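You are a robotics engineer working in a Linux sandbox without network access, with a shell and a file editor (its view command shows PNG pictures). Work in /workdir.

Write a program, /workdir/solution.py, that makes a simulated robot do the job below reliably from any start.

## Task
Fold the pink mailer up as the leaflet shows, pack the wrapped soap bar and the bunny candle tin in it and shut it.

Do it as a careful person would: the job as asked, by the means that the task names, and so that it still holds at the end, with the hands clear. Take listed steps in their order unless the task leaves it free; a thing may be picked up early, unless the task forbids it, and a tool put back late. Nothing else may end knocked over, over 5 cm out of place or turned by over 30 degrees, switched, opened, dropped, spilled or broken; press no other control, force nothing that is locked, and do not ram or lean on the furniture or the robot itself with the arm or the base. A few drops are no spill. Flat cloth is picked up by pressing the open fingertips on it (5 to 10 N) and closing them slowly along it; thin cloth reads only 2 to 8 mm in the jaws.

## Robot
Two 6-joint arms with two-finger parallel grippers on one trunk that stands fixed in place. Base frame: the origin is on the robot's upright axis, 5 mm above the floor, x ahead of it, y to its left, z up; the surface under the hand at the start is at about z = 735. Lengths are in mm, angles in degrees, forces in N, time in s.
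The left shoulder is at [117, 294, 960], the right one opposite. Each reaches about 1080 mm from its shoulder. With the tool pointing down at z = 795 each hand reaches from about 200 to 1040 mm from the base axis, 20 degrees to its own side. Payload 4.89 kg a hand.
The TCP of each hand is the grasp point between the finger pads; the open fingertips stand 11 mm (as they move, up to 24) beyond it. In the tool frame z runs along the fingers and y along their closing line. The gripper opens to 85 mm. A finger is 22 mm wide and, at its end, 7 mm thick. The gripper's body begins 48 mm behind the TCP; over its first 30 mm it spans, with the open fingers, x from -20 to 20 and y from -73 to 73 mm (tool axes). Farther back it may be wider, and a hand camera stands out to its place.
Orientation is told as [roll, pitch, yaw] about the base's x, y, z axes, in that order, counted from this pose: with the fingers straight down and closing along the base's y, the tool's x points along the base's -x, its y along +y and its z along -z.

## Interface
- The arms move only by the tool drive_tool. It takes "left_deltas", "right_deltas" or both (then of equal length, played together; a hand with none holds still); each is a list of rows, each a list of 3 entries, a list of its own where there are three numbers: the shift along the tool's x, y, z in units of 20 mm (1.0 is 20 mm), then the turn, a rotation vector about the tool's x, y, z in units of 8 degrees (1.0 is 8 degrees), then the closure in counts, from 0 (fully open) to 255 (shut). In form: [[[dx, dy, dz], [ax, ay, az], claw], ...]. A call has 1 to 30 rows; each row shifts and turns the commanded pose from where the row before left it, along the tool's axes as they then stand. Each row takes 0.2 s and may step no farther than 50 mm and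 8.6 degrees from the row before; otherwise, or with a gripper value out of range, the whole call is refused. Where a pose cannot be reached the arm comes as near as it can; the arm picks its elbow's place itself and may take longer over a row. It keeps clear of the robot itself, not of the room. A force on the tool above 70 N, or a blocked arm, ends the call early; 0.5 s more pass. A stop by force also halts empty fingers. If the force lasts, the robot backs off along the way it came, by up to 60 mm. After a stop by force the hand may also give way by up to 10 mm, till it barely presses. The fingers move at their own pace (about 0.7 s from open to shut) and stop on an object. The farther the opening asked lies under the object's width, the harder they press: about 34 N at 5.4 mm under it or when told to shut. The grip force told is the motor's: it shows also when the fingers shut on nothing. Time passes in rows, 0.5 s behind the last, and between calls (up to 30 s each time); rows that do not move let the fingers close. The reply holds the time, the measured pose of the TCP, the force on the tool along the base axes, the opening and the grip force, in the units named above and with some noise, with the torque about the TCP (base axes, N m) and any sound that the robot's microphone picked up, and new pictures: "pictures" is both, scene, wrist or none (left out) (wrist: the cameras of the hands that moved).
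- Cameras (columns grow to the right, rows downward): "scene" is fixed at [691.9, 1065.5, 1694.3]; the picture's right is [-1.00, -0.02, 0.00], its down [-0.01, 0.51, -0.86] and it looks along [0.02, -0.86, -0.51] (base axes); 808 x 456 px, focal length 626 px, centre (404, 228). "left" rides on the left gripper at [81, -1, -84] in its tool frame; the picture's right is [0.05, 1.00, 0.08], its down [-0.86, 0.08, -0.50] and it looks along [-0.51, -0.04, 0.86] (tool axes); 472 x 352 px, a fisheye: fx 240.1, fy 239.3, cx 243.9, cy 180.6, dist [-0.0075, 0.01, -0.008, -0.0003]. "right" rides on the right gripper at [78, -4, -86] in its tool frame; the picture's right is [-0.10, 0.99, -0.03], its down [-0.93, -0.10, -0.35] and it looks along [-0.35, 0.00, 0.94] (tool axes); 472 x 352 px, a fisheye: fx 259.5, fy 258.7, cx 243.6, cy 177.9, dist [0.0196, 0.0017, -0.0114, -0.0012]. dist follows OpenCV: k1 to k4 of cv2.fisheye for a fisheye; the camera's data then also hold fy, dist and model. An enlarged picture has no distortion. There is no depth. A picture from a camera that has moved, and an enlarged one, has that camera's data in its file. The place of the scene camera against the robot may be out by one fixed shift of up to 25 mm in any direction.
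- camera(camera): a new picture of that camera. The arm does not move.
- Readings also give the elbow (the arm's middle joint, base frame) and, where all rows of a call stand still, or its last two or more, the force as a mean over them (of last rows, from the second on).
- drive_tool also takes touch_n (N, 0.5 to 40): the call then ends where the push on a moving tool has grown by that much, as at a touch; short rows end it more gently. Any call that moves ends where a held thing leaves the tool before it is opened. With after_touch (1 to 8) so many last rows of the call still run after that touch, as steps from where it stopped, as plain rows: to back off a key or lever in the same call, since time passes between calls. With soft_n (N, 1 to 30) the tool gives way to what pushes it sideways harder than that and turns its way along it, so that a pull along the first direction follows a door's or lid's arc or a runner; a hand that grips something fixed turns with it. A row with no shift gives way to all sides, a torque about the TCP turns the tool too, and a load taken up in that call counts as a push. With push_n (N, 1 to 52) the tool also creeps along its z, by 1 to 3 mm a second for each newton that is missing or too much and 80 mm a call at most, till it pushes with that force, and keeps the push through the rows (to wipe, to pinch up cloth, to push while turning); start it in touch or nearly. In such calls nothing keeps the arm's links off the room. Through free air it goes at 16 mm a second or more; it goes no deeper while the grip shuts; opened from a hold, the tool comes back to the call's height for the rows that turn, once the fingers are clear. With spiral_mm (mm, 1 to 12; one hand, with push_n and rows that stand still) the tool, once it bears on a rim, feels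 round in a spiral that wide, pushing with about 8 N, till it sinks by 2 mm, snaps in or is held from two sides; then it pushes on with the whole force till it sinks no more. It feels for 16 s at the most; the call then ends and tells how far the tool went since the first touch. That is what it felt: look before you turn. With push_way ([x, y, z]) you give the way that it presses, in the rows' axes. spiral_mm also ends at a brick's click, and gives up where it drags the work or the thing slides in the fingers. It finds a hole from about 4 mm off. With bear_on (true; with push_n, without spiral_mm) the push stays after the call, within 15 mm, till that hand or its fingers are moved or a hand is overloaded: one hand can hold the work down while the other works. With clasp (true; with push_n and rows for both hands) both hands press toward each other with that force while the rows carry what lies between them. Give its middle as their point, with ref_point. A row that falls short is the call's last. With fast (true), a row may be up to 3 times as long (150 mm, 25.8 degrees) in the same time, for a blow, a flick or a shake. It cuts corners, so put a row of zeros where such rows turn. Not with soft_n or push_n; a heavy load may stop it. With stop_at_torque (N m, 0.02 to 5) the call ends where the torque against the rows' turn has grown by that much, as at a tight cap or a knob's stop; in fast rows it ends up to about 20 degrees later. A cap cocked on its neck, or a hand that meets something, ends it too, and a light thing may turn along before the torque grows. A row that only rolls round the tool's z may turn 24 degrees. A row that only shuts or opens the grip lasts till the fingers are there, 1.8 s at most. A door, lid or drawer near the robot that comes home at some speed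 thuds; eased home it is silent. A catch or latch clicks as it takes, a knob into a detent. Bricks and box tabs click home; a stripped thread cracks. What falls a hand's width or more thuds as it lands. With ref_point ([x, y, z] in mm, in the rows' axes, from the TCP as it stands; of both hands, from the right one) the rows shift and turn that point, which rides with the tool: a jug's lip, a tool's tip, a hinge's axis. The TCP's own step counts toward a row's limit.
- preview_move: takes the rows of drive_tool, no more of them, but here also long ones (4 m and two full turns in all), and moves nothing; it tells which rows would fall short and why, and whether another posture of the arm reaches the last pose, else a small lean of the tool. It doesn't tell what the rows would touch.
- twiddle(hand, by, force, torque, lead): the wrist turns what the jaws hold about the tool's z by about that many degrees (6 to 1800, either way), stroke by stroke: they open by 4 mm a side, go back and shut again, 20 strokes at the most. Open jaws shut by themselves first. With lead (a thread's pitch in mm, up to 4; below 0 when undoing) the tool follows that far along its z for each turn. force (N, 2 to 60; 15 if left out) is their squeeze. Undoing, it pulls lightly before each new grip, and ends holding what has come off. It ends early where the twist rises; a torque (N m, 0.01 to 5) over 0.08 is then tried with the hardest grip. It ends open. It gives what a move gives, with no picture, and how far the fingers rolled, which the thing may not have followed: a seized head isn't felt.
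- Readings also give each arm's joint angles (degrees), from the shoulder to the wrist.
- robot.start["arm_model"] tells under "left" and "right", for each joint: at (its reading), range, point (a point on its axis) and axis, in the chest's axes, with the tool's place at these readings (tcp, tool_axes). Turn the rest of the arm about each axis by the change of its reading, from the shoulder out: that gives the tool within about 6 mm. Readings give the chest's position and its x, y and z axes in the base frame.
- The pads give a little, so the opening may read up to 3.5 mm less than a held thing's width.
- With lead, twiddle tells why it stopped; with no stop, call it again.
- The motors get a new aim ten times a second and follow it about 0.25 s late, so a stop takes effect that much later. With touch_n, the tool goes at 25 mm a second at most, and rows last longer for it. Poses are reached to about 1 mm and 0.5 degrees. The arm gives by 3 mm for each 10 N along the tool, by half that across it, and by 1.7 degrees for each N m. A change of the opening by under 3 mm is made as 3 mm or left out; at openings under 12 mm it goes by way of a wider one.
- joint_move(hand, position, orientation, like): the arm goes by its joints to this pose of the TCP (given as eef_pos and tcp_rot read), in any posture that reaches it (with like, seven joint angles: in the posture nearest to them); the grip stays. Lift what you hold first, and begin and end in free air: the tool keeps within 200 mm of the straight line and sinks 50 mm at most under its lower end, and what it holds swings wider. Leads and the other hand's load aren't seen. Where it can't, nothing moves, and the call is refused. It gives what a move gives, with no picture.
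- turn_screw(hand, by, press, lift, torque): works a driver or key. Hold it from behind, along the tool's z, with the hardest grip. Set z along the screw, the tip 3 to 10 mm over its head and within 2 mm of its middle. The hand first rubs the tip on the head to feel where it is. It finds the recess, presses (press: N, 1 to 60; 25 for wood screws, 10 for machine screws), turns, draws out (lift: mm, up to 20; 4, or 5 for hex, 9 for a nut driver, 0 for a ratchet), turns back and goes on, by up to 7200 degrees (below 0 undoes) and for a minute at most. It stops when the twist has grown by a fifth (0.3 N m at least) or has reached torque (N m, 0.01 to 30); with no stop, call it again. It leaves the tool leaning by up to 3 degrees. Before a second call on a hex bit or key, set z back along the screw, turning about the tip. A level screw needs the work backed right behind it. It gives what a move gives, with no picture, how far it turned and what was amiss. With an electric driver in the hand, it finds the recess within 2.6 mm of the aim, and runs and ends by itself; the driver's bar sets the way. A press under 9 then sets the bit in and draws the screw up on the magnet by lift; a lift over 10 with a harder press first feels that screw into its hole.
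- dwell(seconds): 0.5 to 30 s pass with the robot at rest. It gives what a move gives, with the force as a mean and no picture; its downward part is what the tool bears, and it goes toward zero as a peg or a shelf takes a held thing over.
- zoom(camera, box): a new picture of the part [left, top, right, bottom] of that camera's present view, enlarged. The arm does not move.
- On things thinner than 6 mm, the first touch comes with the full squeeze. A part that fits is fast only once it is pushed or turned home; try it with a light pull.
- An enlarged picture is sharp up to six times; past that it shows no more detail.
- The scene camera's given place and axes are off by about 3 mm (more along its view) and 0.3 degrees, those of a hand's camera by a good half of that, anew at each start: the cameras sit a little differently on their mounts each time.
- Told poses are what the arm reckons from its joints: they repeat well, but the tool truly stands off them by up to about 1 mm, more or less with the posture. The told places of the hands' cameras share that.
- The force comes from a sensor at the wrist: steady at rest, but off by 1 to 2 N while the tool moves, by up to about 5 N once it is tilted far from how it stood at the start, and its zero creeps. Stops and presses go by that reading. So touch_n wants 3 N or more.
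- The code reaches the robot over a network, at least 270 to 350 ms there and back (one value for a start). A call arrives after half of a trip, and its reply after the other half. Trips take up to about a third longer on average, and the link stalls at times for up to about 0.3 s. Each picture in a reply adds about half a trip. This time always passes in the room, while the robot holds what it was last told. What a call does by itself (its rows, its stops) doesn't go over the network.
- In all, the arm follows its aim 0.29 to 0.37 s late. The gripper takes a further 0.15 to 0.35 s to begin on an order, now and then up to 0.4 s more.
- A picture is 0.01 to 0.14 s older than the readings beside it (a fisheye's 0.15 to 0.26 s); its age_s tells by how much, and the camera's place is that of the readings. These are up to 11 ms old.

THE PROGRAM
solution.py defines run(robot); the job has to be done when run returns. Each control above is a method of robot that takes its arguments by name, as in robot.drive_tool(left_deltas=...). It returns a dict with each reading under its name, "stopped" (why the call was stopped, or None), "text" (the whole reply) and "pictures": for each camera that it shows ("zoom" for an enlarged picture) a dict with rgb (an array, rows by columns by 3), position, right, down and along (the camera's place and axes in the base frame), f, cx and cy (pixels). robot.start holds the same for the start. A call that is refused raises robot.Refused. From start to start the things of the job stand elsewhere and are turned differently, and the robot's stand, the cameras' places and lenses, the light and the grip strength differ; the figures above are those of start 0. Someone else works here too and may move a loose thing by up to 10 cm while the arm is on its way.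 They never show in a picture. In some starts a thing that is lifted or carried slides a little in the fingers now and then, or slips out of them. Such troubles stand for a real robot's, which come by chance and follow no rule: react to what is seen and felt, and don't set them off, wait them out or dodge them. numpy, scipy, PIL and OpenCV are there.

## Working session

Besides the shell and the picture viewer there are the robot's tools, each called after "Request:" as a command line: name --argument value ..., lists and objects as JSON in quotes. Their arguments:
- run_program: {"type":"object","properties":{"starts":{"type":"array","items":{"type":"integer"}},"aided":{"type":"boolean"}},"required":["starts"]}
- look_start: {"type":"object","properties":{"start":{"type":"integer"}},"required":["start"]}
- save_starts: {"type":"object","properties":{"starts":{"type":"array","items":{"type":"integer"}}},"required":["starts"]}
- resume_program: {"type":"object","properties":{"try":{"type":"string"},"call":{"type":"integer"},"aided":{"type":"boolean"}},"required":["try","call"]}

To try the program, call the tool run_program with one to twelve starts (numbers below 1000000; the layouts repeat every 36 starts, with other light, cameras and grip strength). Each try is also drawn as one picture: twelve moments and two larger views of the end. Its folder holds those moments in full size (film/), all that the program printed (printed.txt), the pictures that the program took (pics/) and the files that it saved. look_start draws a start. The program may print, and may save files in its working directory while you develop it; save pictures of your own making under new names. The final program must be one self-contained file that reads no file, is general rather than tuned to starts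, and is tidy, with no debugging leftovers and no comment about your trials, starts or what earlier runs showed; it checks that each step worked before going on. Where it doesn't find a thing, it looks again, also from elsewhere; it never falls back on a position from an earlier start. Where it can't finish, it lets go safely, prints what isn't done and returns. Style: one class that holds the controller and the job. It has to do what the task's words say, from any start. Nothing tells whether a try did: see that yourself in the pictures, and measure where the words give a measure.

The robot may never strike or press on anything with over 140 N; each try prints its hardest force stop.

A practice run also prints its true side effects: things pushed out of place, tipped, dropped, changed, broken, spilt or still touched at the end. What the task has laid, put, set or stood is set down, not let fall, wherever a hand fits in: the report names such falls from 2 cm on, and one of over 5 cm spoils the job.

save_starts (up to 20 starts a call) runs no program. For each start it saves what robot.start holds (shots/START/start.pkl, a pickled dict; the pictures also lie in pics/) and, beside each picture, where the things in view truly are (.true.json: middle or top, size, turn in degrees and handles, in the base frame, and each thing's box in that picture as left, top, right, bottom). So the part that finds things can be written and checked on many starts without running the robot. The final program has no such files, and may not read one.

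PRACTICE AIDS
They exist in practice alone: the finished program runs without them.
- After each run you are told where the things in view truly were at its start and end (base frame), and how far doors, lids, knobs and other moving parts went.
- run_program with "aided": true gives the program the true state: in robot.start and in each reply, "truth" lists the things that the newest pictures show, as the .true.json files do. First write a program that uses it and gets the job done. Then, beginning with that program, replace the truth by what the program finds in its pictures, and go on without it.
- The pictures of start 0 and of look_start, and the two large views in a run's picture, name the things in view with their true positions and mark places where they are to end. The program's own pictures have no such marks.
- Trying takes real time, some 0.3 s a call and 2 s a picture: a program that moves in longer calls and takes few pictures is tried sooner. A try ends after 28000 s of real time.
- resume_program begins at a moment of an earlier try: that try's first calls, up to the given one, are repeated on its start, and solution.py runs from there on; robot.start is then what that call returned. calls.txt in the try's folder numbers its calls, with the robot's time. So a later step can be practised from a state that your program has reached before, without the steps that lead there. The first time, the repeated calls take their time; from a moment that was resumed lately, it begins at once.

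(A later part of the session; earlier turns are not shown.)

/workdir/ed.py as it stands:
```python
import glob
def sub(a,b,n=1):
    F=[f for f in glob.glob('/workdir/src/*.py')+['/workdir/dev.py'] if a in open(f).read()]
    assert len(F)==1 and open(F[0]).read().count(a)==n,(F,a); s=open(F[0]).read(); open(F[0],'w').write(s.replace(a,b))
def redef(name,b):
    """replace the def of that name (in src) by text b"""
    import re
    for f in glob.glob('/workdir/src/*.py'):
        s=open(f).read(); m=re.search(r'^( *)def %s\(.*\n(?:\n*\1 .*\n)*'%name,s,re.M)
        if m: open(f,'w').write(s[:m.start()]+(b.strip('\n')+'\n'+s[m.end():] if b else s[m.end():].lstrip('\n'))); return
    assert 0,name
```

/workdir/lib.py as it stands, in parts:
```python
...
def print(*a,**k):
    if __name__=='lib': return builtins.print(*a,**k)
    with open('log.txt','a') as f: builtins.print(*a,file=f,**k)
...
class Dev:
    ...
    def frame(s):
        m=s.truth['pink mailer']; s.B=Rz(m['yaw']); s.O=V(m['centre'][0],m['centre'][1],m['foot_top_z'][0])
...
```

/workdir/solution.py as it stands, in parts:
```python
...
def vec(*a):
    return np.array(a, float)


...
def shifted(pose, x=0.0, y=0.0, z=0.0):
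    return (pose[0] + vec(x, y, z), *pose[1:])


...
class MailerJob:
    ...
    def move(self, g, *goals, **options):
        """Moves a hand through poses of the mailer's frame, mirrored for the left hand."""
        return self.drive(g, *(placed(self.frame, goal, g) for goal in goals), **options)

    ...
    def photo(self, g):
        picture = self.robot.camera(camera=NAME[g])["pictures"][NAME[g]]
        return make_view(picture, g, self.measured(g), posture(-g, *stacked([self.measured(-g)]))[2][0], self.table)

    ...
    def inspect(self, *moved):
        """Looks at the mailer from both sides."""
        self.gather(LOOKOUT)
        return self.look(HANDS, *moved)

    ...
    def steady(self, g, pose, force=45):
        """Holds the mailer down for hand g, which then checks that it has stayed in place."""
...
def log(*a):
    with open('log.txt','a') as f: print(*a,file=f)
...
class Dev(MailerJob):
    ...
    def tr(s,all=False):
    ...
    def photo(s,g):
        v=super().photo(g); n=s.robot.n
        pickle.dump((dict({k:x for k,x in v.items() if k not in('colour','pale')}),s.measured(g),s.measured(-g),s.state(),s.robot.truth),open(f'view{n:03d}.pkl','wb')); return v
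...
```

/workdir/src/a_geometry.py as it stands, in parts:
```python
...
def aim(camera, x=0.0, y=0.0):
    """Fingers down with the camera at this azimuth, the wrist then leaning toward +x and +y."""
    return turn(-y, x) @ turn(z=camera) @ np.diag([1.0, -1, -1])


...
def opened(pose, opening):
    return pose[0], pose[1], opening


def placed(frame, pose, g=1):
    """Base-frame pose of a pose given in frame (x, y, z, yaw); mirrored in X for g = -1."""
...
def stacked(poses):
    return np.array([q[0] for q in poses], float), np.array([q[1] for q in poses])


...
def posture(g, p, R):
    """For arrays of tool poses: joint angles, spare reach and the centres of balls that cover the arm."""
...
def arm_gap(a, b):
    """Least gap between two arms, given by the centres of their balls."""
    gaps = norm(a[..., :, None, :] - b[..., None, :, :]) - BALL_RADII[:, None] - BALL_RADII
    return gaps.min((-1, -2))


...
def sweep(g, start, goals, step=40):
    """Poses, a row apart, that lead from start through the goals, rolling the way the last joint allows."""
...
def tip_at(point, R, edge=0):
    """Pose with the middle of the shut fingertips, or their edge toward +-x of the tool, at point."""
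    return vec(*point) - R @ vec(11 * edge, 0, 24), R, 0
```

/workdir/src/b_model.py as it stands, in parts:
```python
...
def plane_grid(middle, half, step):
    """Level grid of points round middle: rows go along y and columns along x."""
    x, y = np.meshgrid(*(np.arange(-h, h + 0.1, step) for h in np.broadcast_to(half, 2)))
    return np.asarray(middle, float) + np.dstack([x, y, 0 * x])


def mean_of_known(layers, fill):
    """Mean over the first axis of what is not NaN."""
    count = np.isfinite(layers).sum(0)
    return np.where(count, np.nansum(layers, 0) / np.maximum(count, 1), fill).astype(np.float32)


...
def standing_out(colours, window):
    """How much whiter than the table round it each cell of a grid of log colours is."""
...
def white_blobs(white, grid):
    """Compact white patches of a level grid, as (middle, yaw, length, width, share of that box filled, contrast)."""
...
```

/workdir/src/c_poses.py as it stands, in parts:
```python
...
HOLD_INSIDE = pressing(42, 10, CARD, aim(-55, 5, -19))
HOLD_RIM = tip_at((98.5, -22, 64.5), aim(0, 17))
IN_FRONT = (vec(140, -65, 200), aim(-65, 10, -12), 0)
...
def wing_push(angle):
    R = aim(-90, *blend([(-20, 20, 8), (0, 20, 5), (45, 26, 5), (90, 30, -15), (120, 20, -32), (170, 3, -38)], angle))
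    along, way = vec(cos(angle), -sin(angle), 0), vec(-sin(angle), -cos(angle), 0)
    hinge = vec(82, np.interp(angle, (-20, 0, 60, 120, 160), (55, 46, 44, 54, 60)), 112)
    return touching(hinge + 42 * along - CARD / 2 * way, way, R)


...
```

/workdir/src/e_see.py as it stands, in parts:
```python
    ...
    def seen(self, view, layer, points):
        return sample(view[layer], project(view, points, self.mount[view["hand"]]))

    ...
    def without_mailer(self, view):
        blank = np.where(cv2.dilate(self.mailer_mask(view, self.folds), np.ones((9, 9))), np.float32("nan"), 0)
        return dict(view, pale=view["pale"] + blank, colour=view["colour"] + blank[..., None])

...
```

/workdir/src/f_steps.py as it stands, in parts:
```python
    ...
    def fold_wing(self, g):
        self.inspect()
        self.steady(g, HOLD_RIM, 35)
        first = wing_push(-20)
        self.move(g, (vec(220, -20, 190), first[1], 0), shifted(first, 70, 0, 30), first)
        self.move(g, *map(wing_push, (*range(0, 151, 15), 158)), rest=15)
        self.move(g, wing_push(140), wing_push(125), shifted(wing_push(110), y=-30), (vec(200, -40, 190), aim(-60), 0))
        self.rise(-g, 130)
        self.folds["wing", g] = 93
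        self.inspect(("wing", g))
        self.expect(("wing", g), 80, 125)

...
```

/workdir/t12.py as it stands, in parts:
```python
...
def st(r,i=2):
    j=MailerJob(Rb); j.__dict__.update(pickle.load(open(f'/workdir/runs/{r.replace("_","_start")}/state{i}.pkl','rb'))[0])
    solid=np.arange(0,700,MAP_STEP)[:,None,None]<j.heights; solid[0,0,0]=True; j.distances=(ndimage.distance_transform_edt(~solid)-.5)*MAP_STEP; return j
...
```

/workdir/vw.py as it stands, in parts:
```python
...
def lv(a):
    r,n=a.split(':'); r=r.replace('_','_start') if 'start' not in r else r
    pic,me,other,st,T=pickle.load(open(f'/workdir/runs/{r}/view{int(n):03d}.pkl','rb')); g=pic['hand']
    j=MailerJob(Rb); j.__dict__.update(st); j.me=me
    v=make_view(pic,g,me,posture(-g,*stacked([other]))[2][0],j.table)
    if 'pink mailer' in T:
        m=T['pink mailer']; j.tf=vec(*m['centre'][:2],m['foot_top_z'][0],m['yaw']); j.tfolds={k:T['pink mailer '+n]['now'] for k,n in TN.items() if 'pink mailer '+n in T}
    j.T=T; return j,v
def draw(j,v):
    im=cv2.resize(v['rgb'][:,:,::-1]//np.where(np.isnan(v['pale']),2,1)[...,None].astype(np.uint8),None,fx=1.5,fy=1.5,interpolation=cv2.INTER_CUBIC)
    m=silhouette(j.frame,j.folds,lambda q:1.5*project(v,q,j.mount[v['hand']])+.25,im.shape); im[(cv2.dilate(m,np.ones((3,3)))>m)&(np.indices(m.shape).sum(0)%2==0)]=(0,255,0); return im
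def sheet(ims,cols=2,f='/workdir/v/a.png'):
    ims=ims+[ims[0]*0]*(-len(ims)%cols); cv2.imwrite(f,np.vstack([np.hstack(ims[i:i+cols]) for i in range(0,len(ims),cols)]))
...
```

```bash
cd /workdir && export OMP_NUM_THREADS=1 OPENBLAS_NUM_THREADS=1 && ./L 253 10 | cut -c1-200 | head -24; sed -n '/^def sweep/,$p' src/a_geometry.py; sed -n 233,237p runs/054_start252/calls.txt; sed -n 39,42p runs/054_start262/calls.txt; grep -A3 "^#234" runs/054_start252/log.txt | cut -c1-200; cat > t19.py <<'E'
exec(open('/workdir/t12.py').read().split("\nif __name__")[0])
j=st('054_252',13); g=1
way=sweep(g,placed(j.frame,wing_push(-20),g),[placed(j.frame,wing_push(a),g) for a in (*range(0,151,15),158)])
print(posture(g,*stacked(way))[0])
print(posture(-g,*stacked([placed(j.frame,HOLD_RIM,-g)]))[0])
print(arm_gap(posture(g,*stacked(way))[2],posture(-g,*stacked([placed(j.frame,HOLD_RIM,-g)]))[2]))
E
python3 t19.py
```

```text
## /workdir/runs/054_start253
== 10 pack the soap #0 call 218 t615 cpu26 [611.7 181.3 740.6 -71.4]
 plan soap [977.5 -15.7 741.7 140.2] room0 g-1 [140.2 -20. 16.6] [215. -19. 64.]
 plan soap [977.5 -15.7 741.7 140.2] room13 g1 [160.2 -35.8 12.9] [215. -22.7 63.7]
 plan soap [977.5 -15.7 741.7 140.2] room13 g1 [160.2 -35.8 12.9] [215. -22.7 63.7]
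 plan soap [982.7 -14.5 740.6 141.3] room10 g1 [161.3 -36. 12.2] [215. -22.7 63.7]
#225 grip:678 r e[-1 0 2] F[0 2 4] o49 W@[302.8 289.7 10.4] y-126.6 t0 
#226 convey:1418 r e[-1 0 0] F[-1 1 0] o49 W@[214.1 -10.7 44.4] y-89.6 t1 
 ! 227 stopped in row 8 (right hand): the force on the tool changed by as muc
#227 lower:726 r e[0 0 0] F[-1 1 2] o49 W@[214.5 -9.7 10.4] y-89.6 t0 
 plan soap [670.1 -25.1 740.6 -161.5] room25 g1 [-161.5 -24.7 -8.2] [215. -19. 64.]
 plan soap [670.1 -25.1 740.6 -161.5] room25 g1 [-161.5 -24.7 -8.2] [215. -19. 64.]
 plan soap [669.3 -21.5 740.6 18.4] room25 g1 [-161.6 -24.7 -8.2] [215. -19. 64.]
 plan soap [669. -21.8 740.6 20. ] room25 g1 [-160. -24.4 -8.9] [215. -19. 64.]
FAIL 10 RuntimeError('the soap was not found')
 scan ld -0.3058895084217794
 fit#266 n2 q0.89 ld:-0 | P@[1.1 -0.8 2.4] y-0.7 t0 lfe=90 liw=86 low=90 lwt=93 rfe=90 riw=88 row=90 rwt=92 tf=36
== 10 pack the soap #1 call 266 t717 cpu29 [611.4 181.3 740.6 -71.3]
 scan ld -0.41504998233971585
 fit#270 n2 q0.97 ld:-0 | P@[0.4 -0. 2.4] y-0.4 t0 bw=89 fw=91 lwt=93 rbe=89 rfe=90 riw=88 row=90 rwt=92 tf=36
 contents 0
 plan soap [669.3 -21.5 740.6 19.7] room25 g1 [-160.3 -24.5 -8.7] [215. -19. 64.]
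 plan soap [669.3 -21.5 740.6 19.7] room25 g1 [-160.3 -24.5 -8.7] [215. -19. 64.]
 plan soap [669.3 -21.5 740.6 19.7] room25 g1 [-160.3 -24.5 -8.7] [215. -19. 64.]
def sweep(g, start, goals, step=40):
    """Poses, a row apart, that lead from start through the goals, rolling the way the last joint allows."""
    poses = []
    for goal in goals:
        a, change = unaim(start[1]), wrap(unaim(goal[1]) - unaim(start[1]))
        ways = []
        for extra in (0, -360 * np.sign(change[0])) if abs(change[0]) > 20 else (0,):
            roll = change + vec(extra, 0, 0)
            n = int(np.ceil(max(norm(goal[0] - start[0]) / step, norm(roll) / 7.2, 1)))
            ways.append([(start[0] + k * (goal[0] - start[0]), aim(*(a + k * roll)), goal[2])
                         for k in np.linspace(0, 1, n + 1)])
        if len(ways) > 1:
            ways.sort(key=lambda way: np.abs(np.diff(posture(g, *stacked(way))[0][:, 5])).sum())
        poses += ways[0][1:]
        start = goal
    return poses


def tip_length(opening):
    """How far the fingertips stand beyond the TCP."""
    return np.sqrt(57.2 ** 2 - (opening / 2 - 5.5) ** 2) - 33


def touching(point, way, R, opening=0, fingers=(-1, 1)):
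    """Pose in which the part of the fingertips that leads along way is at point."""
    corners = np.array([(sx * x, sy * (opening / 2 + y), tip_length(opening) - z)
                        for sx in (-1, 1) for sy in fingers
                        for x, y, z in ((11, 0, 0), (11, 6.3, 0), (7.5, 12, 6))]) @ R.T
    lead = corners @ way
    weight = np.exp((lead - lead.max()) / 1.5)
    middle = weight @ corners / weight.sum()
    return point - middle - way * (lead.max() - middle @ way), R, opening


def tip_at(point, R, edge=0):
    """Pose with the middle of the shut fingertips, or their edge toward +-x of the tool, at point."""
    return vec(*point) - R @ vec(11 * edge, 0, 24), R, 0


233 635.0 s camera
234 640.0 s drive_tool
235 643.8 s drive_tool
236 645.9 s drive_tool
237 647.6 s drive_tool
39 103.2 s drive_tool
40 110.2 s drive_tool
41 115.8 s drive_tool
42 117.3 s drive_tool
#234 fold_wing:1488 r e[1 0 0] F[ 0  0 -1] o0  
     ! 235  stopped in row 15 (right hand): the force on the tool passed its limit
#235 fold_wing:1489 r e[ 2 -1  3] F[ 5 -3  8] o0 B@[ 3.5 -3.2 16.3] y-97.2 t1 P@[-32.9  -3.2   4.3] y-7.2 t1 llw=-56 l=28 rlw=6 W@[-70.7   6.   14.3] y-98.2 t1 
FAIL 13 RuntimeError('a move was stopped (stopped in row 15 (right hand): the force on the tool passed its limit at 79 N (the readings are from after the stop); the commanded pose is now the measured 
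[[-16.6  11.6 123.  130.8  69.7   3.3]
 [-17.9  10.4 125.4 131.6  67.8   1.9]
 [-18.8   9.4 127.7 132.6  65.9   0.9]
 [-19.1   8.7 129.6 133.7  63.9   0.4]
 [-18.7   6.6 135.9 145.3  62.7   2.6]
 [-17.9   6.6 140.9 158.1  61.9   5.4]
 [-16.5   8.5 145.5 172.7  61.6   8.9]
 [-13.2   9.9 147.  181.   65.9  12.7]
 [ -9.6  11.8 148.1 188.9  70.8  16.1]
 [ -5.8  14.3 148.3 195.9  76.2  19. ]
 [ -1.9  17.2 148.1 202.2  81.9  21.5]
 [  3.5  17.8 144.7 199.4  90.2  24.1]
 [  8.   19.1 141.  196.3  97.9  26. ]
 [  9.9  20.1 139.  194.7 101.7  26.8]]
[[ 28.9  38.6  89.6 130.8  73.2 -81.3]]
[174.2 175.4 173.3 168.4 159.2 150.2 140.1 130.4 121.  111.6 102.4  85.3  69.9  62.8]
```

View /workdir/runs/054_start252/film.png

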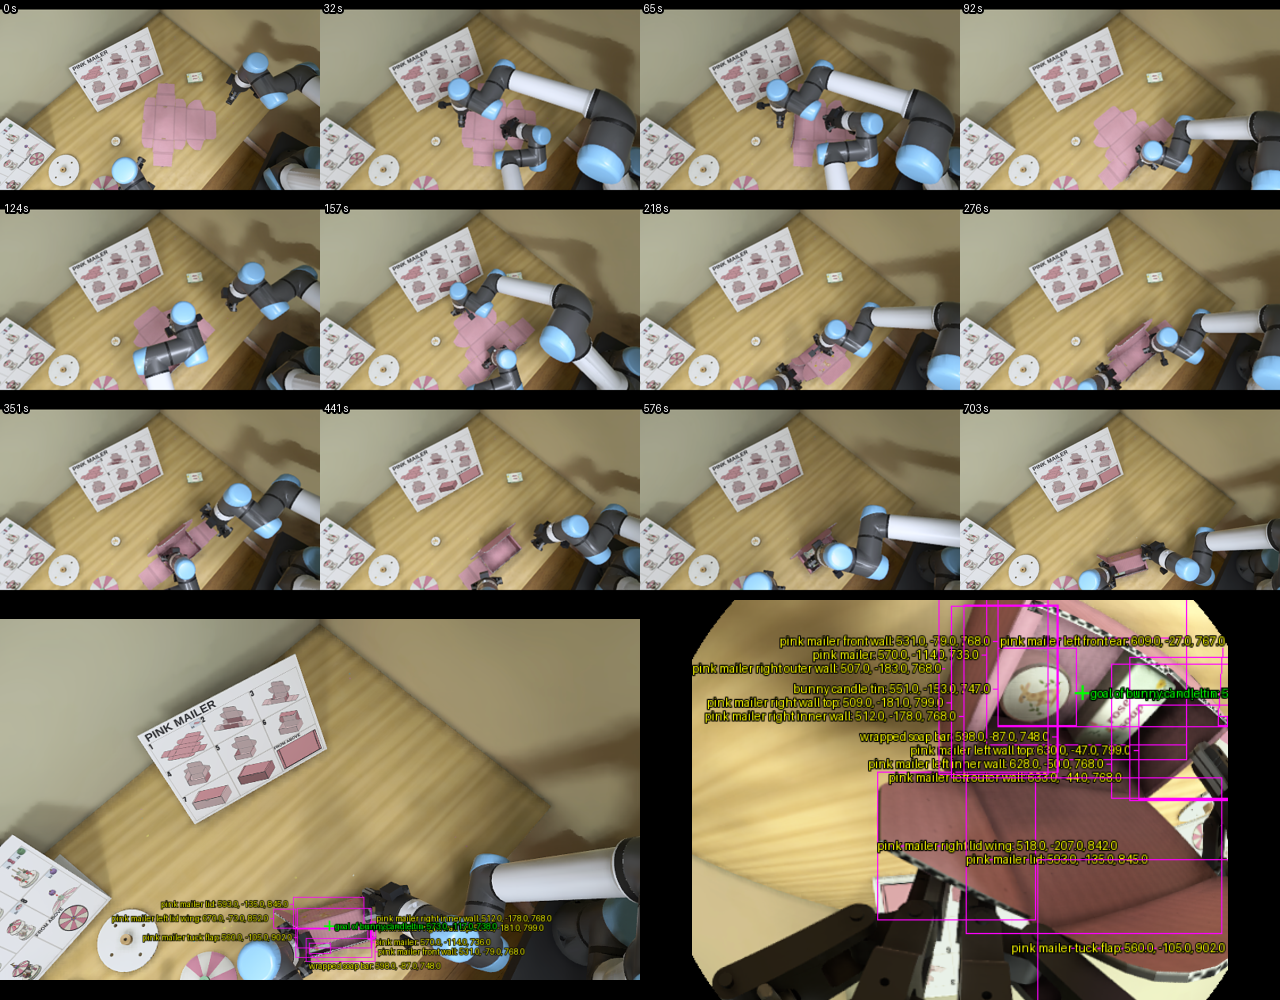

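```bash
cd /workdir && ./mk 14 054_start252 13 && cat >> solution.py <<'E'
def fw(self,g):
    self.inspect()
    self.steady(g, HOLD_RIM, 35)
    first = wing_push(-20)
    self.move(g, (vec(220, -20, 190), first[1], 0), shifted(first, 70, 0, 30), first)
    for a in (-10,-5,0,5,10,15,20,25,30,40):
        self.move(g, wing_push(a), rest=2); log('   a',a,self.tr(True))
        if a in (0,15): self.photo(g); self.photo(-g)
    raise Quit
Dev.fold_wing=fw
E
sed -n 1,60p src/b_model.py
```

```text
resume 054_start252 call 225
# ---------------------------------------------------------------- the mailer

CARD = 2.8
HALF_WIDTH, HALF_DEPTH, WALL, LID = 93.2, 51.5, 63.0, 99.5
BLANK_MIDDLE = vec(0, 50, 0)
ITEMS = {"tin": (52, 52, 18, 0.8), "soap": (81, 51, 21, 0.93)}  # length, width, height, share of that box filled
MAP_MIDDLE, MAP_HALF, MAP_STEP = (700, 0), (600, 1000), 10


def make_panels():
    """name: (parent, point on the hinge, hinge axis, outline in the flat blank)."""
    def whole(half):
        return np.array(half + [(-x, y) for x, y in half[::-1]], float)

    panels = {
        "base": (None, None, None, whole([(93.2, -51.5), (93.2, 51.5)])),
        "front": ("base", (0, -51.5), (-1, 0), whole([(5, -105), (10.5, -114.3), (90.6, -114.3), (90.6, -51.5)])),
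        "back": ("base", (0, 51.5), (1, 0), whole([(90.6, 51.5), (90.6, 114.5)])),
        "lid": ("back", (0, 114.5), (1, 0), whole([(82.6, 114.5), (82.6, 214)])),
        "tuck": ("lid", (0, 214), (1, 0),
                 whole([(77.5, 214), (77.5, 249), (75.8, 257.2), (71, 264.4), (64, 269.1), (55.5, 270.8)]))}
    ear = np.array([(89.9, 54.8), (133.5, 54.8), (137.4, 58.7), (137.4, 96.5), (112.5, 111), (89.9, 112.5)])
    for g in HANDS:
        for name, parent, hinge, outline in (
                ("front ear", "front", 89.9, ear * (1, -1)),
                ("back ear", "back", 89.9, ear),
                ("outer", "base", 93.2, [(93.2, -53), (156.3, -53), (156.3, 53), (93.2, 53)]),
                ("rim", ("outer", g), 156.3, [(156.3, -48.8), (163.2, -48.5), (163.2, 48.5), (156.3, 48.8)]),
                ("inner", ("rim", g), 163.2, [(163.2, -48.5), (224, -45.7), (224, -9.5), (227, -8), (227, 8),
                                              (224, 9.5), (224, 45.7), (163.2, 48.5)]),
                ("wing", "lid", 82, [(82, 117.3), (91, 118.3), (100, 122), (109, 128), (118, 136), (127, 147),
                                     (136, 159.3), (136, 188.5), (82, 207.7)])):
            panels[name, g] = (parent, (g * hinge, 0), (0, -g), np.array(outline) * (g, 1))
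    return panels


PANELS = make_panels()


def make_edge_samples():
    """Points along both faces' outlines: their panel's index, their place and the outline's direction."""
    samples = []
    for index, (_, _, _, outline) in enumerate(PANELS.values()):
        for a, b in zip(outline, np.roll(outline, -1, 0)):
            n = int(norm(b - a) / 6)
            samples += [(index, *(a + (b - a) * (i + 0.5) / n), z, *((b - a) / norm(b - a)), 0)
                        for i in range(n) for z in (-CARD / 2, CARD / 2)]
    samples = np.array(samples)
    return samples[:, 0].astype(int), samples[:, 1:4], samples[:, 4:]


EDGE_PANEL, EDGE_POINT, EDGE_WAY = make_edge_samples()


def panel_frames(frame, folds):
    """name: (rotation, shift) that take a flat panel to its place, for these fold angles."""
    frames = {"base": (turn(z=frame[3]), frame[:3] + UP * CARD / 2)}
    for name, (parent, hinge, axis, _) in PANELS.items():
        if parent:
            R, t = frames[parent]
```

Request:
resume_program --try "054_start252" --call 225 --aided true

```text
start 252: the program ran to its end; ended at 658 s after 23 calls; force stops 0; side effects: gift mailer right dust is still touched; gift mailer left side is still touched; gift mailer left roll is still touched; picture: runs/055_start252/film.png
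truly, at the start (base frame, mm): pink mailer middle [690.0, -296.0, 736.0], turned 119.0 degrees; wrapped soap bar middle [683.0, -604.0, 745.0], turned 40.0 degrees; pink mailer inside top [687.0, -298.0, 738.0], turned 119.0 degrees; bunny candle tin middle [845.0, -77.0, 744.0], turned 120.0 degrees; pink mailer tuck flap middle [479.0, -414.0, 736.0], turned to -0.0 degrees (shut 90.0, open 0.0); pink mailer left lid wing middle [598.0, -468.0, 736.0], turned to 0.0 degrees (shut 90.0, open 0.0); pink mailer right inner wall middle [596.0, -127.0, 736.0], turned to -0.0 degrees (shut 90.0, open 0.0); striped carousel roof middle [756.0, 145.0, 760.0], turned -60.0 degrees; pink mailer lid middle [546.0, -376.0, 736.0], turned to -0.0 degrees (shut 90.0, open 0.0); pink mailer right wall top middle [612.0, -157.0, 736.0], turned to -0.0 degrees (shut 90.0, open 0.0); pink mailer right front ear middle [706.0, -158.0, 736.0], turned to -0.0 degrees (shut 90.0, open 0.0); pink mailer right outer wall middle [629.0, -187.0, 736.0], turned to -0.0 degrees (shut 90.0, open 0.0); pink mailer left back ear middle [674.0, -434.0, 736.0], turned to 0.0 degrees (shut 90.0, open 0.0); pink mailer right lid wing middle [495.0, -284.0, 736.0], turned to 0.0 degrees (shut 90.0, open 0.0); pink mailer back wall middle [617.0, -337.0, 736.0], turned to -0.0 degrees (shut 90.0, open 0.0); flowered carousel column middle [816.0, 259.0, 791.0], turned -68.0 degrees
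truly, at the end (base frame, mm): pink mailer middle [540.0, -196.0, 736.0], turned -112.0 degrees; wrapped soap bar middle [559.0, -162.0, 748.0], turned 157.0 degrees; pink mailer inside top [544.0, -197.0, 738.0], turned -112.0 degrees; bunny candle tin middle [528.0, -230.0, 747.0], turned 157.0 degrees; pink mailer right lid wing middle [531.0, -302.0, 847.0], turned to 32.5 degrees (shut 90.0, open 0.0); pink mailer left wall top middle [573.0, -113.0, 799.0], turned to 92.9 degrees (shut 90.0, open 0.0); pink mailer left front ear middle [546.0, -102.0, 767.0], turned to 90.0 degrees (shut 90.0, open 0.0); pink mailer left outer wall middle [575.0, -109.0, 768.0], turned to 90.4 degrees (shut 90.0, open 0.0); pink mailer left inner wall middle [572.0, -116.0, 768.0], turned to 86.5 degrees (shut 90.0, open 0.0); pink mailer left lid wing middle [619.0, -115.0, 849.0], turned to 0.1 degrees (shut 90.0, open 0.0); pink mailer right wall top middle [506.0, -280.0, 799.0], turned to 93.3 degrees (shut 90.0, open 0.0); pink mailer right outer wall middle [505.0, -283.0, 768.0], turned to 89.6 degrees (shut 90.0, open 0.0); pink mailer right inner wall middle [508.0, -276.0, 768.0], turned to 86.1 degrees (shut 90.0, open 0.0); pink mailer front wall middle [492.0, -177.0, 768.0], turned to 89.4 degrees (shut 90.0, open 0.0); pink mailer lid middle [580.0, -212.0, 849.0], turned to 6.3 degrees (shut 90.0, open 0.0); pink mailer back wall middle [587.0, -215.0, 768.0], turned to 91.2 degrees (shut 90.0, open 0.0)
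truly, parts that move: pink mailer tuck flap turns from 90 (shut) to 0 (open) degrees: -0 at the start, -0 to 71.9 on the way, 34.1 at the end; pink mailer left lid wing turns from 90 (shut) to 0 (open) degrees: 0 at the start, 0 to 0.2 on the way, 0.1 at the end; pink mailer right inner wall turns from 90 (shut) to 0 (open) degrees: -0 at the start, -0 to 109.7 on the way, 86.1 at the end; pink mailer lid turns from 90 (shut) to 0 (open) degrees: -0 at the start, -0 to 10.8 on the way, 6.3 at the end; pink mailer right wall top turns from 90 (shut) to 0 (open) degrees: -0 at the start, -0.7 to 98 on the way, 93.3 at the end; pink mailer right front ear turns from 90 (shut) to 0 (open) degrees: -0 at the start, -28.2 to 161.5 on the way, 89.4 at the end; pink mailer right outer wall turns from 90 (shut) to 0 (open) degrees: -0 at the start, -0 to 90.4 on the way, 89.6 at the end; pink mailer left back ear turns from 90 (shut) to 0 (open) degrees: 0 at the start, -30.7 to 155.4 on the way, 90 at the end
```

```bash
cd /workdir && export OMP_NUM_THREADS=1 OPENBLAS_NUM_THREADS=1; ./L 252 13 | cut -c1-200; ls runs/055_start252/view*; python3 vw.py 055_252:238 055_252:239 055_252:243 055_252:244; grep -h "fold_wing:.*lw=1[4-7]" runs/04[5-8]*/log.txt runs/05[34]*/log.txt | sed 's/[BW]@[^t]*t[0-9]*//g' | cut -c1-130 | head -12
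```

```text
## /workdir/runs/055_start252
== 13 fold the lid's right wing #0 call 225 t0 cpu1 [542.8 -195.4 734.7 -110.6]
#226 gather:706 r e[0 0 0] F[0 -1 1] o85 l e[1 1 1] F[1 0 -1] o85 B@[36.5 1.2 12.3] y-90.4 t0 P@[0.8 -0.5 1.3] y0.6 t0 lfe=89 liw=86 low=90 lwt=93 rfe=89 riw=86 row=90 rwt=93 tf=34 W@[-37.3 4.4 13.3] 
 scan ld 0.44895310735900407
 fit#228 n2 q0.92 ld:0 | P@[0.4 -0.6 1.3] y0.8 t0 lfe=89 liw=86 low=90 lwt=93 rfe=89 riw=86 row=90 rwt=93 tf=34
#229 hold:711 l e[-1 -2 0] F[0 -1 0] o0 bw=89 fw=89 lbe=89 
#231 hold:714 l e[-1 0 9] F[0 -4 18] o0 
#232 hold:719 l e[-1 1 16] F[0 -6 33] o0 
 scan ld -0.06201206645469137
 fit#233 n1 q0.93 ld:-0 | P@[-0.4 0.1 1.3] y0.8 t0 bw=89 fw=89 lbe=90 lfe=90 liw=86 low=90 lwt=93 rwt=93 tf=34
#234 fw:1650 r e[0 -1 1] F[0 0 -1] o0 rbe=89 
 a -10 P@[0. -0.2 1.3] y0.8 t0 fw=89 lbe=90 lfe=90 liw=86 low=90 lwt=93 rbe=89 riw=86 row=90 rwt=93
 a -5 P@[0. -0.2 1.3] y0.8 t0 fw=89 lbe=90 lfe=90 liw=86 low=90 lwt=93 rbe=89 riw=86 row=90 rwt=93
#237 fw:1652 r e[0 -1 0] F[0 0 0] o0 rlw=5 
 a 0 P@[0. -0.2 1.3] y0.8 t0 fw=89 lbe=90 lfe=90 liw=86 low=90 lwt=93 rbe=90 riw=86 rlw=5 row=90 rwt=93
#240 fw:1652 r e[0 0 0] F[0 0 -1] o0 rlw=7 
 a 5 P@[0. -0.2 1.3] y0.8 t0 fw=89 lbe=90 lfe=90 liw=86 low=90 lwt=93 rbe=90 riw=86 rlw=7 row=90 rwt=93
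#241 fw:1652 r e[1 -1 1] F[-1 0 0] o0 rlw=10 
 a 10 P@[0. -0.2 1.3] y0.8 t0 fw=89 lbe=90 lfe=90 liw=86 low=90 lwt=93 rbe=90 riw=86 rlw=10 row=90 rwt=93
#242 fw:1652 r e[1 0 0] F[0 1 0] o0 rlw=12 
 a 15 P@[0. -0.2 1.3] y-0.2 t0 fw=89 lbe=90 lfe=90 liw=86 low=90 lwt=93 rbe=90 riw=86 rlw=12 row=90 rwt=93
#245 fw:1652 r e[1 0 1] F[0 1 0] o0 rlw=14 
 a 20 P@[0.4 -1.2 1.3] y-0.2 t0 fw=89 lbe=90 lfe=90 liw=86 low=90 lwt=93 rbe=90 riw=86 rlw=14 row=90 rwt=93
#246 fw:1652 r e[1 0 1] F[0 1 -1] o0 B@[36.4 -0.3 12.3] y-91.2 t0 rlw=18 
 a 25 P@[0.4 -1.2 1.3] y-0.2 t0 fw=89 lbe=90 lfe=90 liw=86 low=90 lwt=93 rbe=90 riw=86 rlw=18 row=90 rwt=93
#247 fw:1652 r e[1 0 1] F[1 1 0] o0 rlw=22 W@[-37.8 3.6 13.3] y-92.2 t0 
 a 30 P@[0.7 -2.1 1.3] y-1.2 t0 fw=89 lbe=90 lfe=90 liw=86 low=90 lwt=93 rbe=90 riw=86 rlw=22 row=90 rwt=93
#248 fw:1652 r e[1 -1 1] F[0 1 1] o0 rlw=32 
 a 40 P@[0.7 -2.1 1.3] y-1.2 t0 fw=89 lbe=90 lfe=90 liw=86 low=90 lwt=93 rbe=90 riw=86 rlw=32 row=90 rwt=93
FAIL 13 Traceback (most recent call last):
 File "solution.py", line 1622, in step
 try: f()
 ~^^
 File "solution.py", line 1654, in fw
 raise Quit
<run_path>.Quit
END t658 P@[0.7 -2.1 1.3] y-1.2 t0 fw=89 lbe=90 lfe=90 liw=86 low=90 lwt=93 rbe=90 riw=86 rlw=32 row=90 rwt=93
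runs/055_start252/view227.pkl
runs/055_start252/view228.pkl
runs/055_start252/view233.pkl
runs/055_start252/view238.pkl
runs/055_start252/view239.pkl
runs/055_start252/view243.pkl
runs/055_start252/view244.pkl
#250 fold_wing:1398 r e[ 0 -1  0] F[ 0 -1  1] o0 l=-3 rlw=162 
#265 fold_wing:1398 l e[ 0 -1  0] F[-1  0  0] o0 llw=164 
#246 fold_wing:1398 r e[0 1 0] F[ 0 -1  0] o0 l=-3 rlw=165 
#261 fold_wing:1398 l e[0 0 1] F[-2 -2 -1] o0 llw=164 
#250 fold_wing:1398 r e[0 0 0] F[ 2 -1  1] o0 l=-3 rlw=166  
#265 fold_wing:1398 l e[0 0 0] F[-1 -3  1] o0 llw=165  
#237 fold_wing:1404 r e[0 0 0] F[-1 -2  1] o0 l=-3 rlw=165 
#252 fold_wing:1404 l e[0 0 0] F[-1 -2 -2] o0 P@[-0.8 -1.4  3.6] y-0.5 t1 llw=162  
#237 fold_wing:1404 r e[0 0 0] F[-1 -2  0] o0 l=-2 rlw=165 
#252 fold_wing:1404 l e[0 0 0] F[ 1 -2  0] o0 llw=163  
#269 fold_wing:1404 r e[ 1 -1  0] F[ 0 -2  0] o0 l=-3 rlw=162 
#284 fold_wing:1404 l e[ 0 -1  1] F[1 0 1] o0 llw=164 
```

View /workdir/v/a.png

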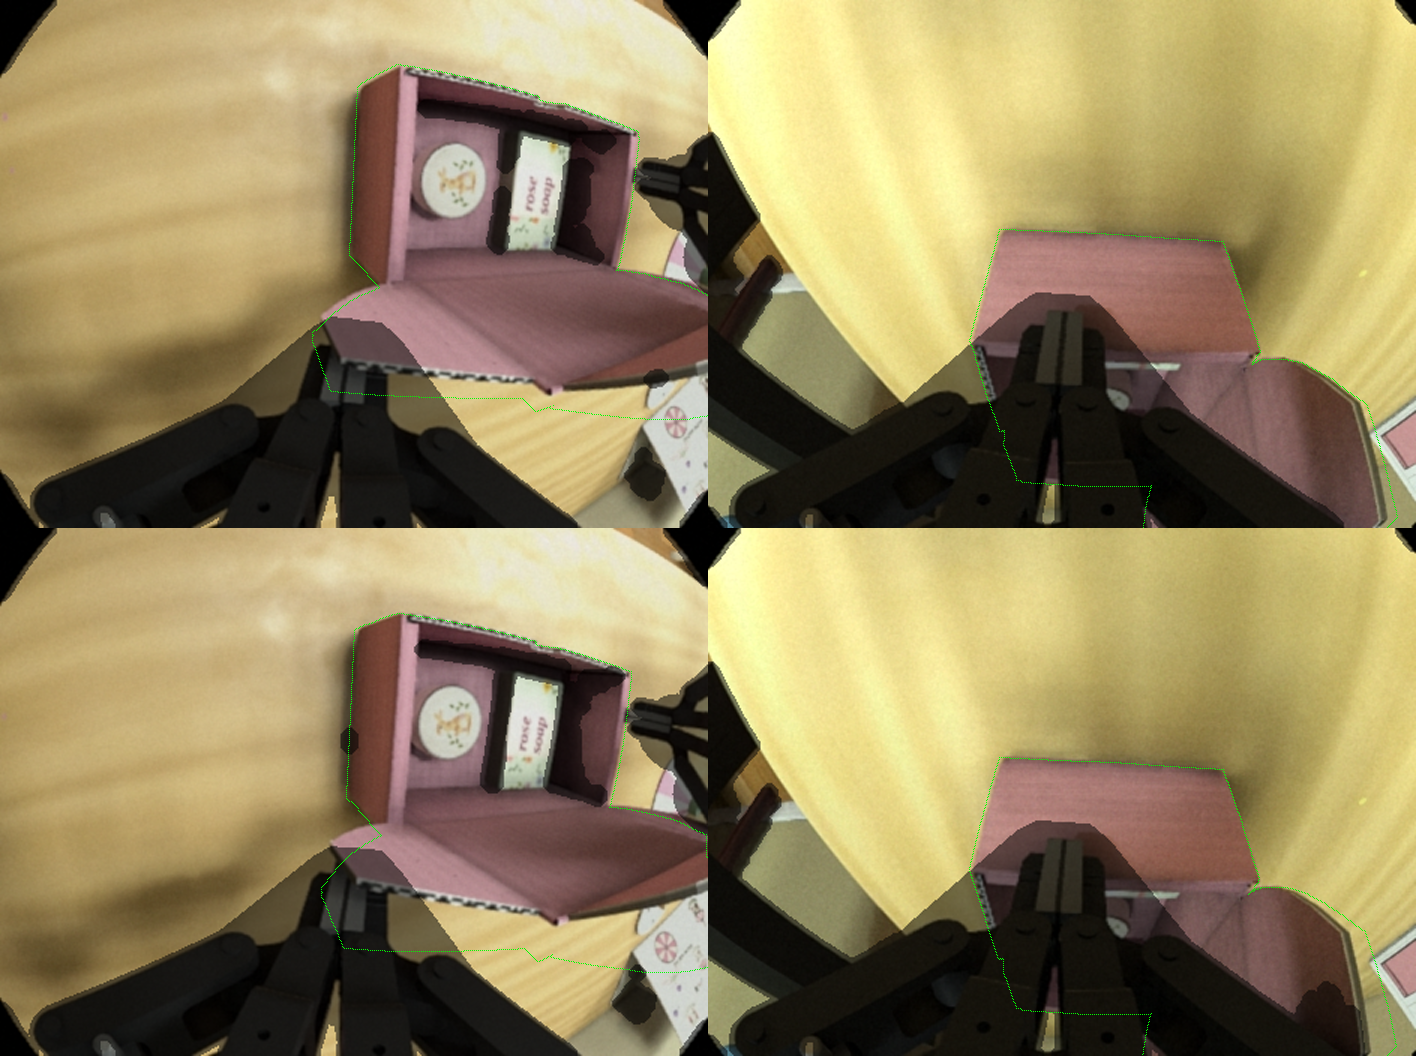

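```bash
cd /workdir && cat > e20.py <<'E'
from ed import *
sub("HOLD_RIM = tip_at((98.5, -22, 64.5), aim(0, 17))","HOLD_RIM = opened(tip_at((98.5, -24, 64), aim(0, 17)), 30)")
E
python3 e20.py; ./mk 16 054_start252 13
```

```text
resume 054_start252 call 225
```

Request:
resume_program --try "054_start252" --call 225 --aided true

```text
start 252: the program ran to its end; ended at 753 s after 52 calls; force stops 0; side effects: none; picture: runs/056_start252/film.png
truly, at the start (base frame, mm): pink mailer middle [690.0, -296.0, 736.0], turned 119.0 degrees; wrapped soap bar middle [683.0, -604.0, 745.0], turned 40.0 degrees; pink mailer inside top [687.0, -298.0, 738.0], turned 119.0 degrees; bunny candle tin middle [845.0, -77.0, 744.0], turned 120.0 degrees; pink mailer tuck flap middle [479.0, -414.0, 736.0], turned to -0.0 degrees (shut 90.0, open 0.0); pink mailer left lid wing middle [598.0, -468.0, 736.0], turned to 0.0 degrees (shut 90.0, open 0.0); pink mailer right inner wall middle [596.0, -127.0, 736.0], turned to -0.0 degrees (shut 90.0, open 0.0); striped carousel roof middle [756.0, 145.0, 760.0], turned -60.0 degrees; pink mailer lid middle [546.0, -376.0, 736.0], turned to -0.0 degrees (shut 90.0, open 0.0); pink mailer right wall top middle [612.0, -157.0, 736.0], turned to -0.0 degrees (shut 90.0, open 0.0); pink mailer right front ear middle [706.0, -158.0, 736.0], turned to -0.0 degrees (shut 90.0, open 0.0); pink mailer right outer wall middle [629.0, -187.0, 736.0], turned to -0.0 degrees (shut 90.0, open 0.0); pink mailer left back ear middle [674.0, -434.0, 736.0], turned to 0.0 degrees (shut 90.0, open 0.0); pink mailer right lid wing middle [495.0, -284.0, 736.0], turned to 0.0 degrees (shut 90.0, open 0.0); pink mailer back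 wall middle [617.0, -337.0, 736.0], turned to -0.0 degrees (shut 90.0, open 0.0); flowered carousel column middle [816.0, 259.0, 791.0], turned -68.0 degrees
truly, at the end (base frame, mm): pink mailer middle [539.0, -195.0, 736.0], turned -111.0 degrees; pink mailer left wall top middle [570.0, -110.0, 799.0], turned to 92.9 degrees (shut 90.0, open 0.0); pink mailer right wall top middle [507.0, -279.0, 799.0], turned to 93.3 degrees (shut 90.0, open 0.0); pink mailer left lid wing middle [568.0, -120.0, 774.0], turned to 94.3 degrees (shut 90.0, open 0.0); pink mailer right lid wing middle [512.0, -271.0, 774.0], turned to 93.7 degrees (shut 90.0, open 0.0); pink mailer left outer wall middle [571.0, -107.0, 768.0], turned to 89.6 degrees (shut 90.0, open 0.0); pink mailer right outer wall middle [506.0, -282.0, 768.0], turned to 89.6 degrees (shut 90.0, open 0.0); pink mailer left inner wall middle [569.0, -114.0, 768.0], turned to 86.5 degrees (shut 90.0, open 0.0); pink mailer right inner wall middle [508.0, -276.0, 768.0], turned to 86.1 degrees (shut 90.0, open 0.0); pink mailer lid middle [539.0, -195.0, 797.0], turned to 91.4 degrees (shut 90.0, open 0.0); pink mailer front wall middle [490.0, -177.0, 768.0], turned to 89.2 degrees (shut 90.0, open 0.0); pink mailer tuck flap middle [493.0, -178.0, 767.0], turned to 88.2 degrees (shut 90.0, open 0.0); pink mailer back wall middle [586.0, -213.0, 768.0], turned to 91.2 degrees (shut 90.0, open 0.0); striped carousel roof middle [756.0, 145.0, 760.0], turned -60.0 degrees
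truly, parts that move: pink mailer tuck flap turns from 90 (shut) to 0 (open) degrees: -0 at the start, -0 to 120.1 on the way, 88.2 at the end; pink mailer left lid wing turns from 90 (shut) to 0 (open) degrees: 0 at the start, -0.3 to 164.9 on the way, 94.3 at the end; pink mailer right inner wall turns from 90 (shut) to 0 (open) degrees: -0 at the start, -0 to 86.1 on the way, 86.1 at the end; pink mailer lid turns from 90 (shut) to 0 (open) degrees: -0 at the start, -3.2 to 91.5 on the way, 91.4 at the end; pink mailer right wall top turns from 90 (shut) to 0 (open) degrees: -0 at the start, -0 to 93.3 on the way, 93.3 at the end; pink mailer right front ear turns from 90 (shut) to 0 (open) degrees: -0 at the start, -0 to -0 on the way, -0 at the end; pink mailer right outer wall turns from 90 (shut) to 0 (open) degrees: -0 at the start, -0 to 90.3 on the way, 89.6 at the end; pink mailer left back ear turns from 90 (shut) to 0 (open) degrees: 0 at the start, 0 to 0 on the way, 0 at the end
The mailer is packed and shut.
```

```bash
cd /workdir && ./L 252 13 | grep -v "scan\|fit#" | cut -c1-170
```

```text
## /workdir/runs/056_start252
== 13 fold the lid's right wing #0 call 225 t0 cpu1 [542.8 -195.4 734.7 -110.6]
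#226 gather:706 r e[0 0 0] F[0 -1 1] o85 l e[0 1 0] F[1 0 -1] o85 B@[36.5 1.2 12.3] y-90.4 t0 P@[0.8 -0.5 1.3] y0.6 t0 bw=89 fw=89 liw=86 low=90 lwt=93 riw=86 row=90 rwt=
#231 hold:714 l e[0 1 9] F[0 -5 17] o30 
#232 hold:719 l e[0 3 17] F[0 -5 33] o31 
#235 fold_wing:1489 r e[0 -1 1] F[-3 -3 5] o0 B@[36.6 -0.5 12.3] y-92.2 t0 P@[1. -2.3 1.3] y-0.2 t0 l=-3 rlw=165 
#236 fold_wing:1490 r e[1 0 0] F[-1 -1 0] o0 l=-1 rlw=94 
== 14 fold the lid's left wing #0 call 240 t657 cpu3 [540.9 -195.8 734.7 -111.9]
#246 hold:714 r e[0 1 9] F[0 -5 27] o30 
#247 hold:719 r e[-1 2 13] F[-1 -2 34] o30 
#250 fold_wing:1489 l e[0 0 -1] F[0 -1 -1] o0 llw=165 l=-3 W@[-38.5 2.9 13.3] y-89.1 t0 
#251 fold_wing:1490 l e[-1 0 0] F[0 0 -1] o0 llw=94 l=-1 
== 15 shut the lid #0 call 255 t694 cpu5 [539.7 -194.7 734.7 -111.2]
#258 hold:714 l e[-1 1 9] F[1 -4 17] o30 
#259 hold:719 l e[-1 2 16] F[0 -5 34] o30 
#263 shut:1502 r e[1 -1 2] F[0 -1 4] o50 bw=91 l=22 tf=109 
#264 shut:1505 r e[1 0 2] F[0 -1 4] o51 l=26 tf=111 
#265 shut:1505 r e[1 0 2] F[-2 -1 7] o51 l=38 tf=114 
#266 shut:1505 r e[1 0 3] F[-2 -2 8] o51 l=48 tf=116 
#267 shut:1505 r e[1 0 3] F[-2 -3 9] o51 l=55 tf=118 
#268 shut:1505 r e[1 0 3] F[-1 -3 9] o51 l=59 tf=120 
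#269 shut:1508 r e[1 1 1] F[0 2 5] o85 l=65 tf=105 
#270 shut:1509 r e[1 0 2] F[0 0 5] o85 l=87 tf=92 
#271 shut:1510 r e[1 5 8] F[3 6 20] o85 l=92 tf=88 
END t751 P@[0.4 0.9 1.3] y-0.1 t0 bw=91 fw=89 liw=86 llw=94 low=90 lwt=93 l=91 riw=86 rlw=94 row=90 rwt=93 tf=88
```

```bash
cd /workdir && export OMP_NUM_THREADS=1 OPENBLAS_NUM_THREADS=1; cat > e21.py <<'E'
from ed import *
sub('''        self.move(g, *map(wing_push, (*range(0, 151, 15), 158)), rest=15)
''','''        if self.move(g, *map(wing_push, range(0, 121, 15)), touch_n=14):
            raise RuntimeError("the fingers have caught on the wing")
        self.move(g, *map(wing_push, (135, 150, 158)), rest=15)
''')
E
python3 e21.py; ls runs/054_start253/view2[2-9]* | xargs -n1 basename | tr '\n' ' '; cat > t20.py <<'E'
# t20.py run:call name... show whiteness map of a lookout
exec(open('/workdir/vw.py').read().split("if __name__")[0])
ims=[]
for a in sys.argv[2:]:
    j,v=lv(a); m=j.items[sys.argv[1]]; step=1.5
    grid=plane_grid((*m[:2],j.frame[2]+19),200,step)
    white=mean_of_known([standing_out(j.seen(j.without_mailer(v),'colour',grid),2*round(120/step)+1)],0)
    for b in white_blobs(white,grid): print(a,b[0],*('%.2f'%x for x in b[1:]))
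    w=cv2.resize(cv2.applyColorMap(np.clip(white*400+80,0,255).astype(np.uint8),2),(352,352))
    ims.append(np.hstack([cv2.resize(draw(j,v),(472,352),interpolation=cv2.INTER_AREA),w]))
sheet(ims)
E
```

```text
view222.pkl view232.pkl view236.pkl view239.pkl view240.pkl view242.pkl view243.pkl view246.pkl view249.pkl view250.pkl view252.pkl view253.pkl view256.pkl view259.pkl view260.pkl view262.pkl view263.pkl view265.pkl view266.pkl view268.pkl view270.pkl view273.pkl view277.pkl view280.pkl view281.pkl view283.pkl view284.pkl view287.pkl view290.pkl view291.pkl view293.pkl view294.pkl view297.pkl 
```

```bash
cd /workdir && export OMP_NUM_THREADS=1 OPENBLAS_NUM_THREADS=1; python3 t20.py soap 054_253:222 054_253:232 054_253:236 054_253:246
```

```text
054_253:222 [865.  -81.8] 121.37 132.51 97.90 0.47 0.09
054_253:222 [982.7 -14.5] 141.34 77.82 48.54 0.96 0.39
054_253:222 [853.2  65.8] 117.90 168.33 74.75 0.50 0.14
054_253:232 [ 637.1 -208.5] 49.18 77.43 39.86 0.59 0.28
054_253:232 [ 512.8 -167.6] 140.94 142.13 74.58 0.34 0.09
054_253:236 [840.1  71.8] 119.22 149.28 37.01 0.71 0.11
054_253:236 [777.8  88.9] 116.57 69.84 26.91 0.75 0.09
054_253:246 [818.5 105. ] 120.26 189.27 38.00 0.69 0.09
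```

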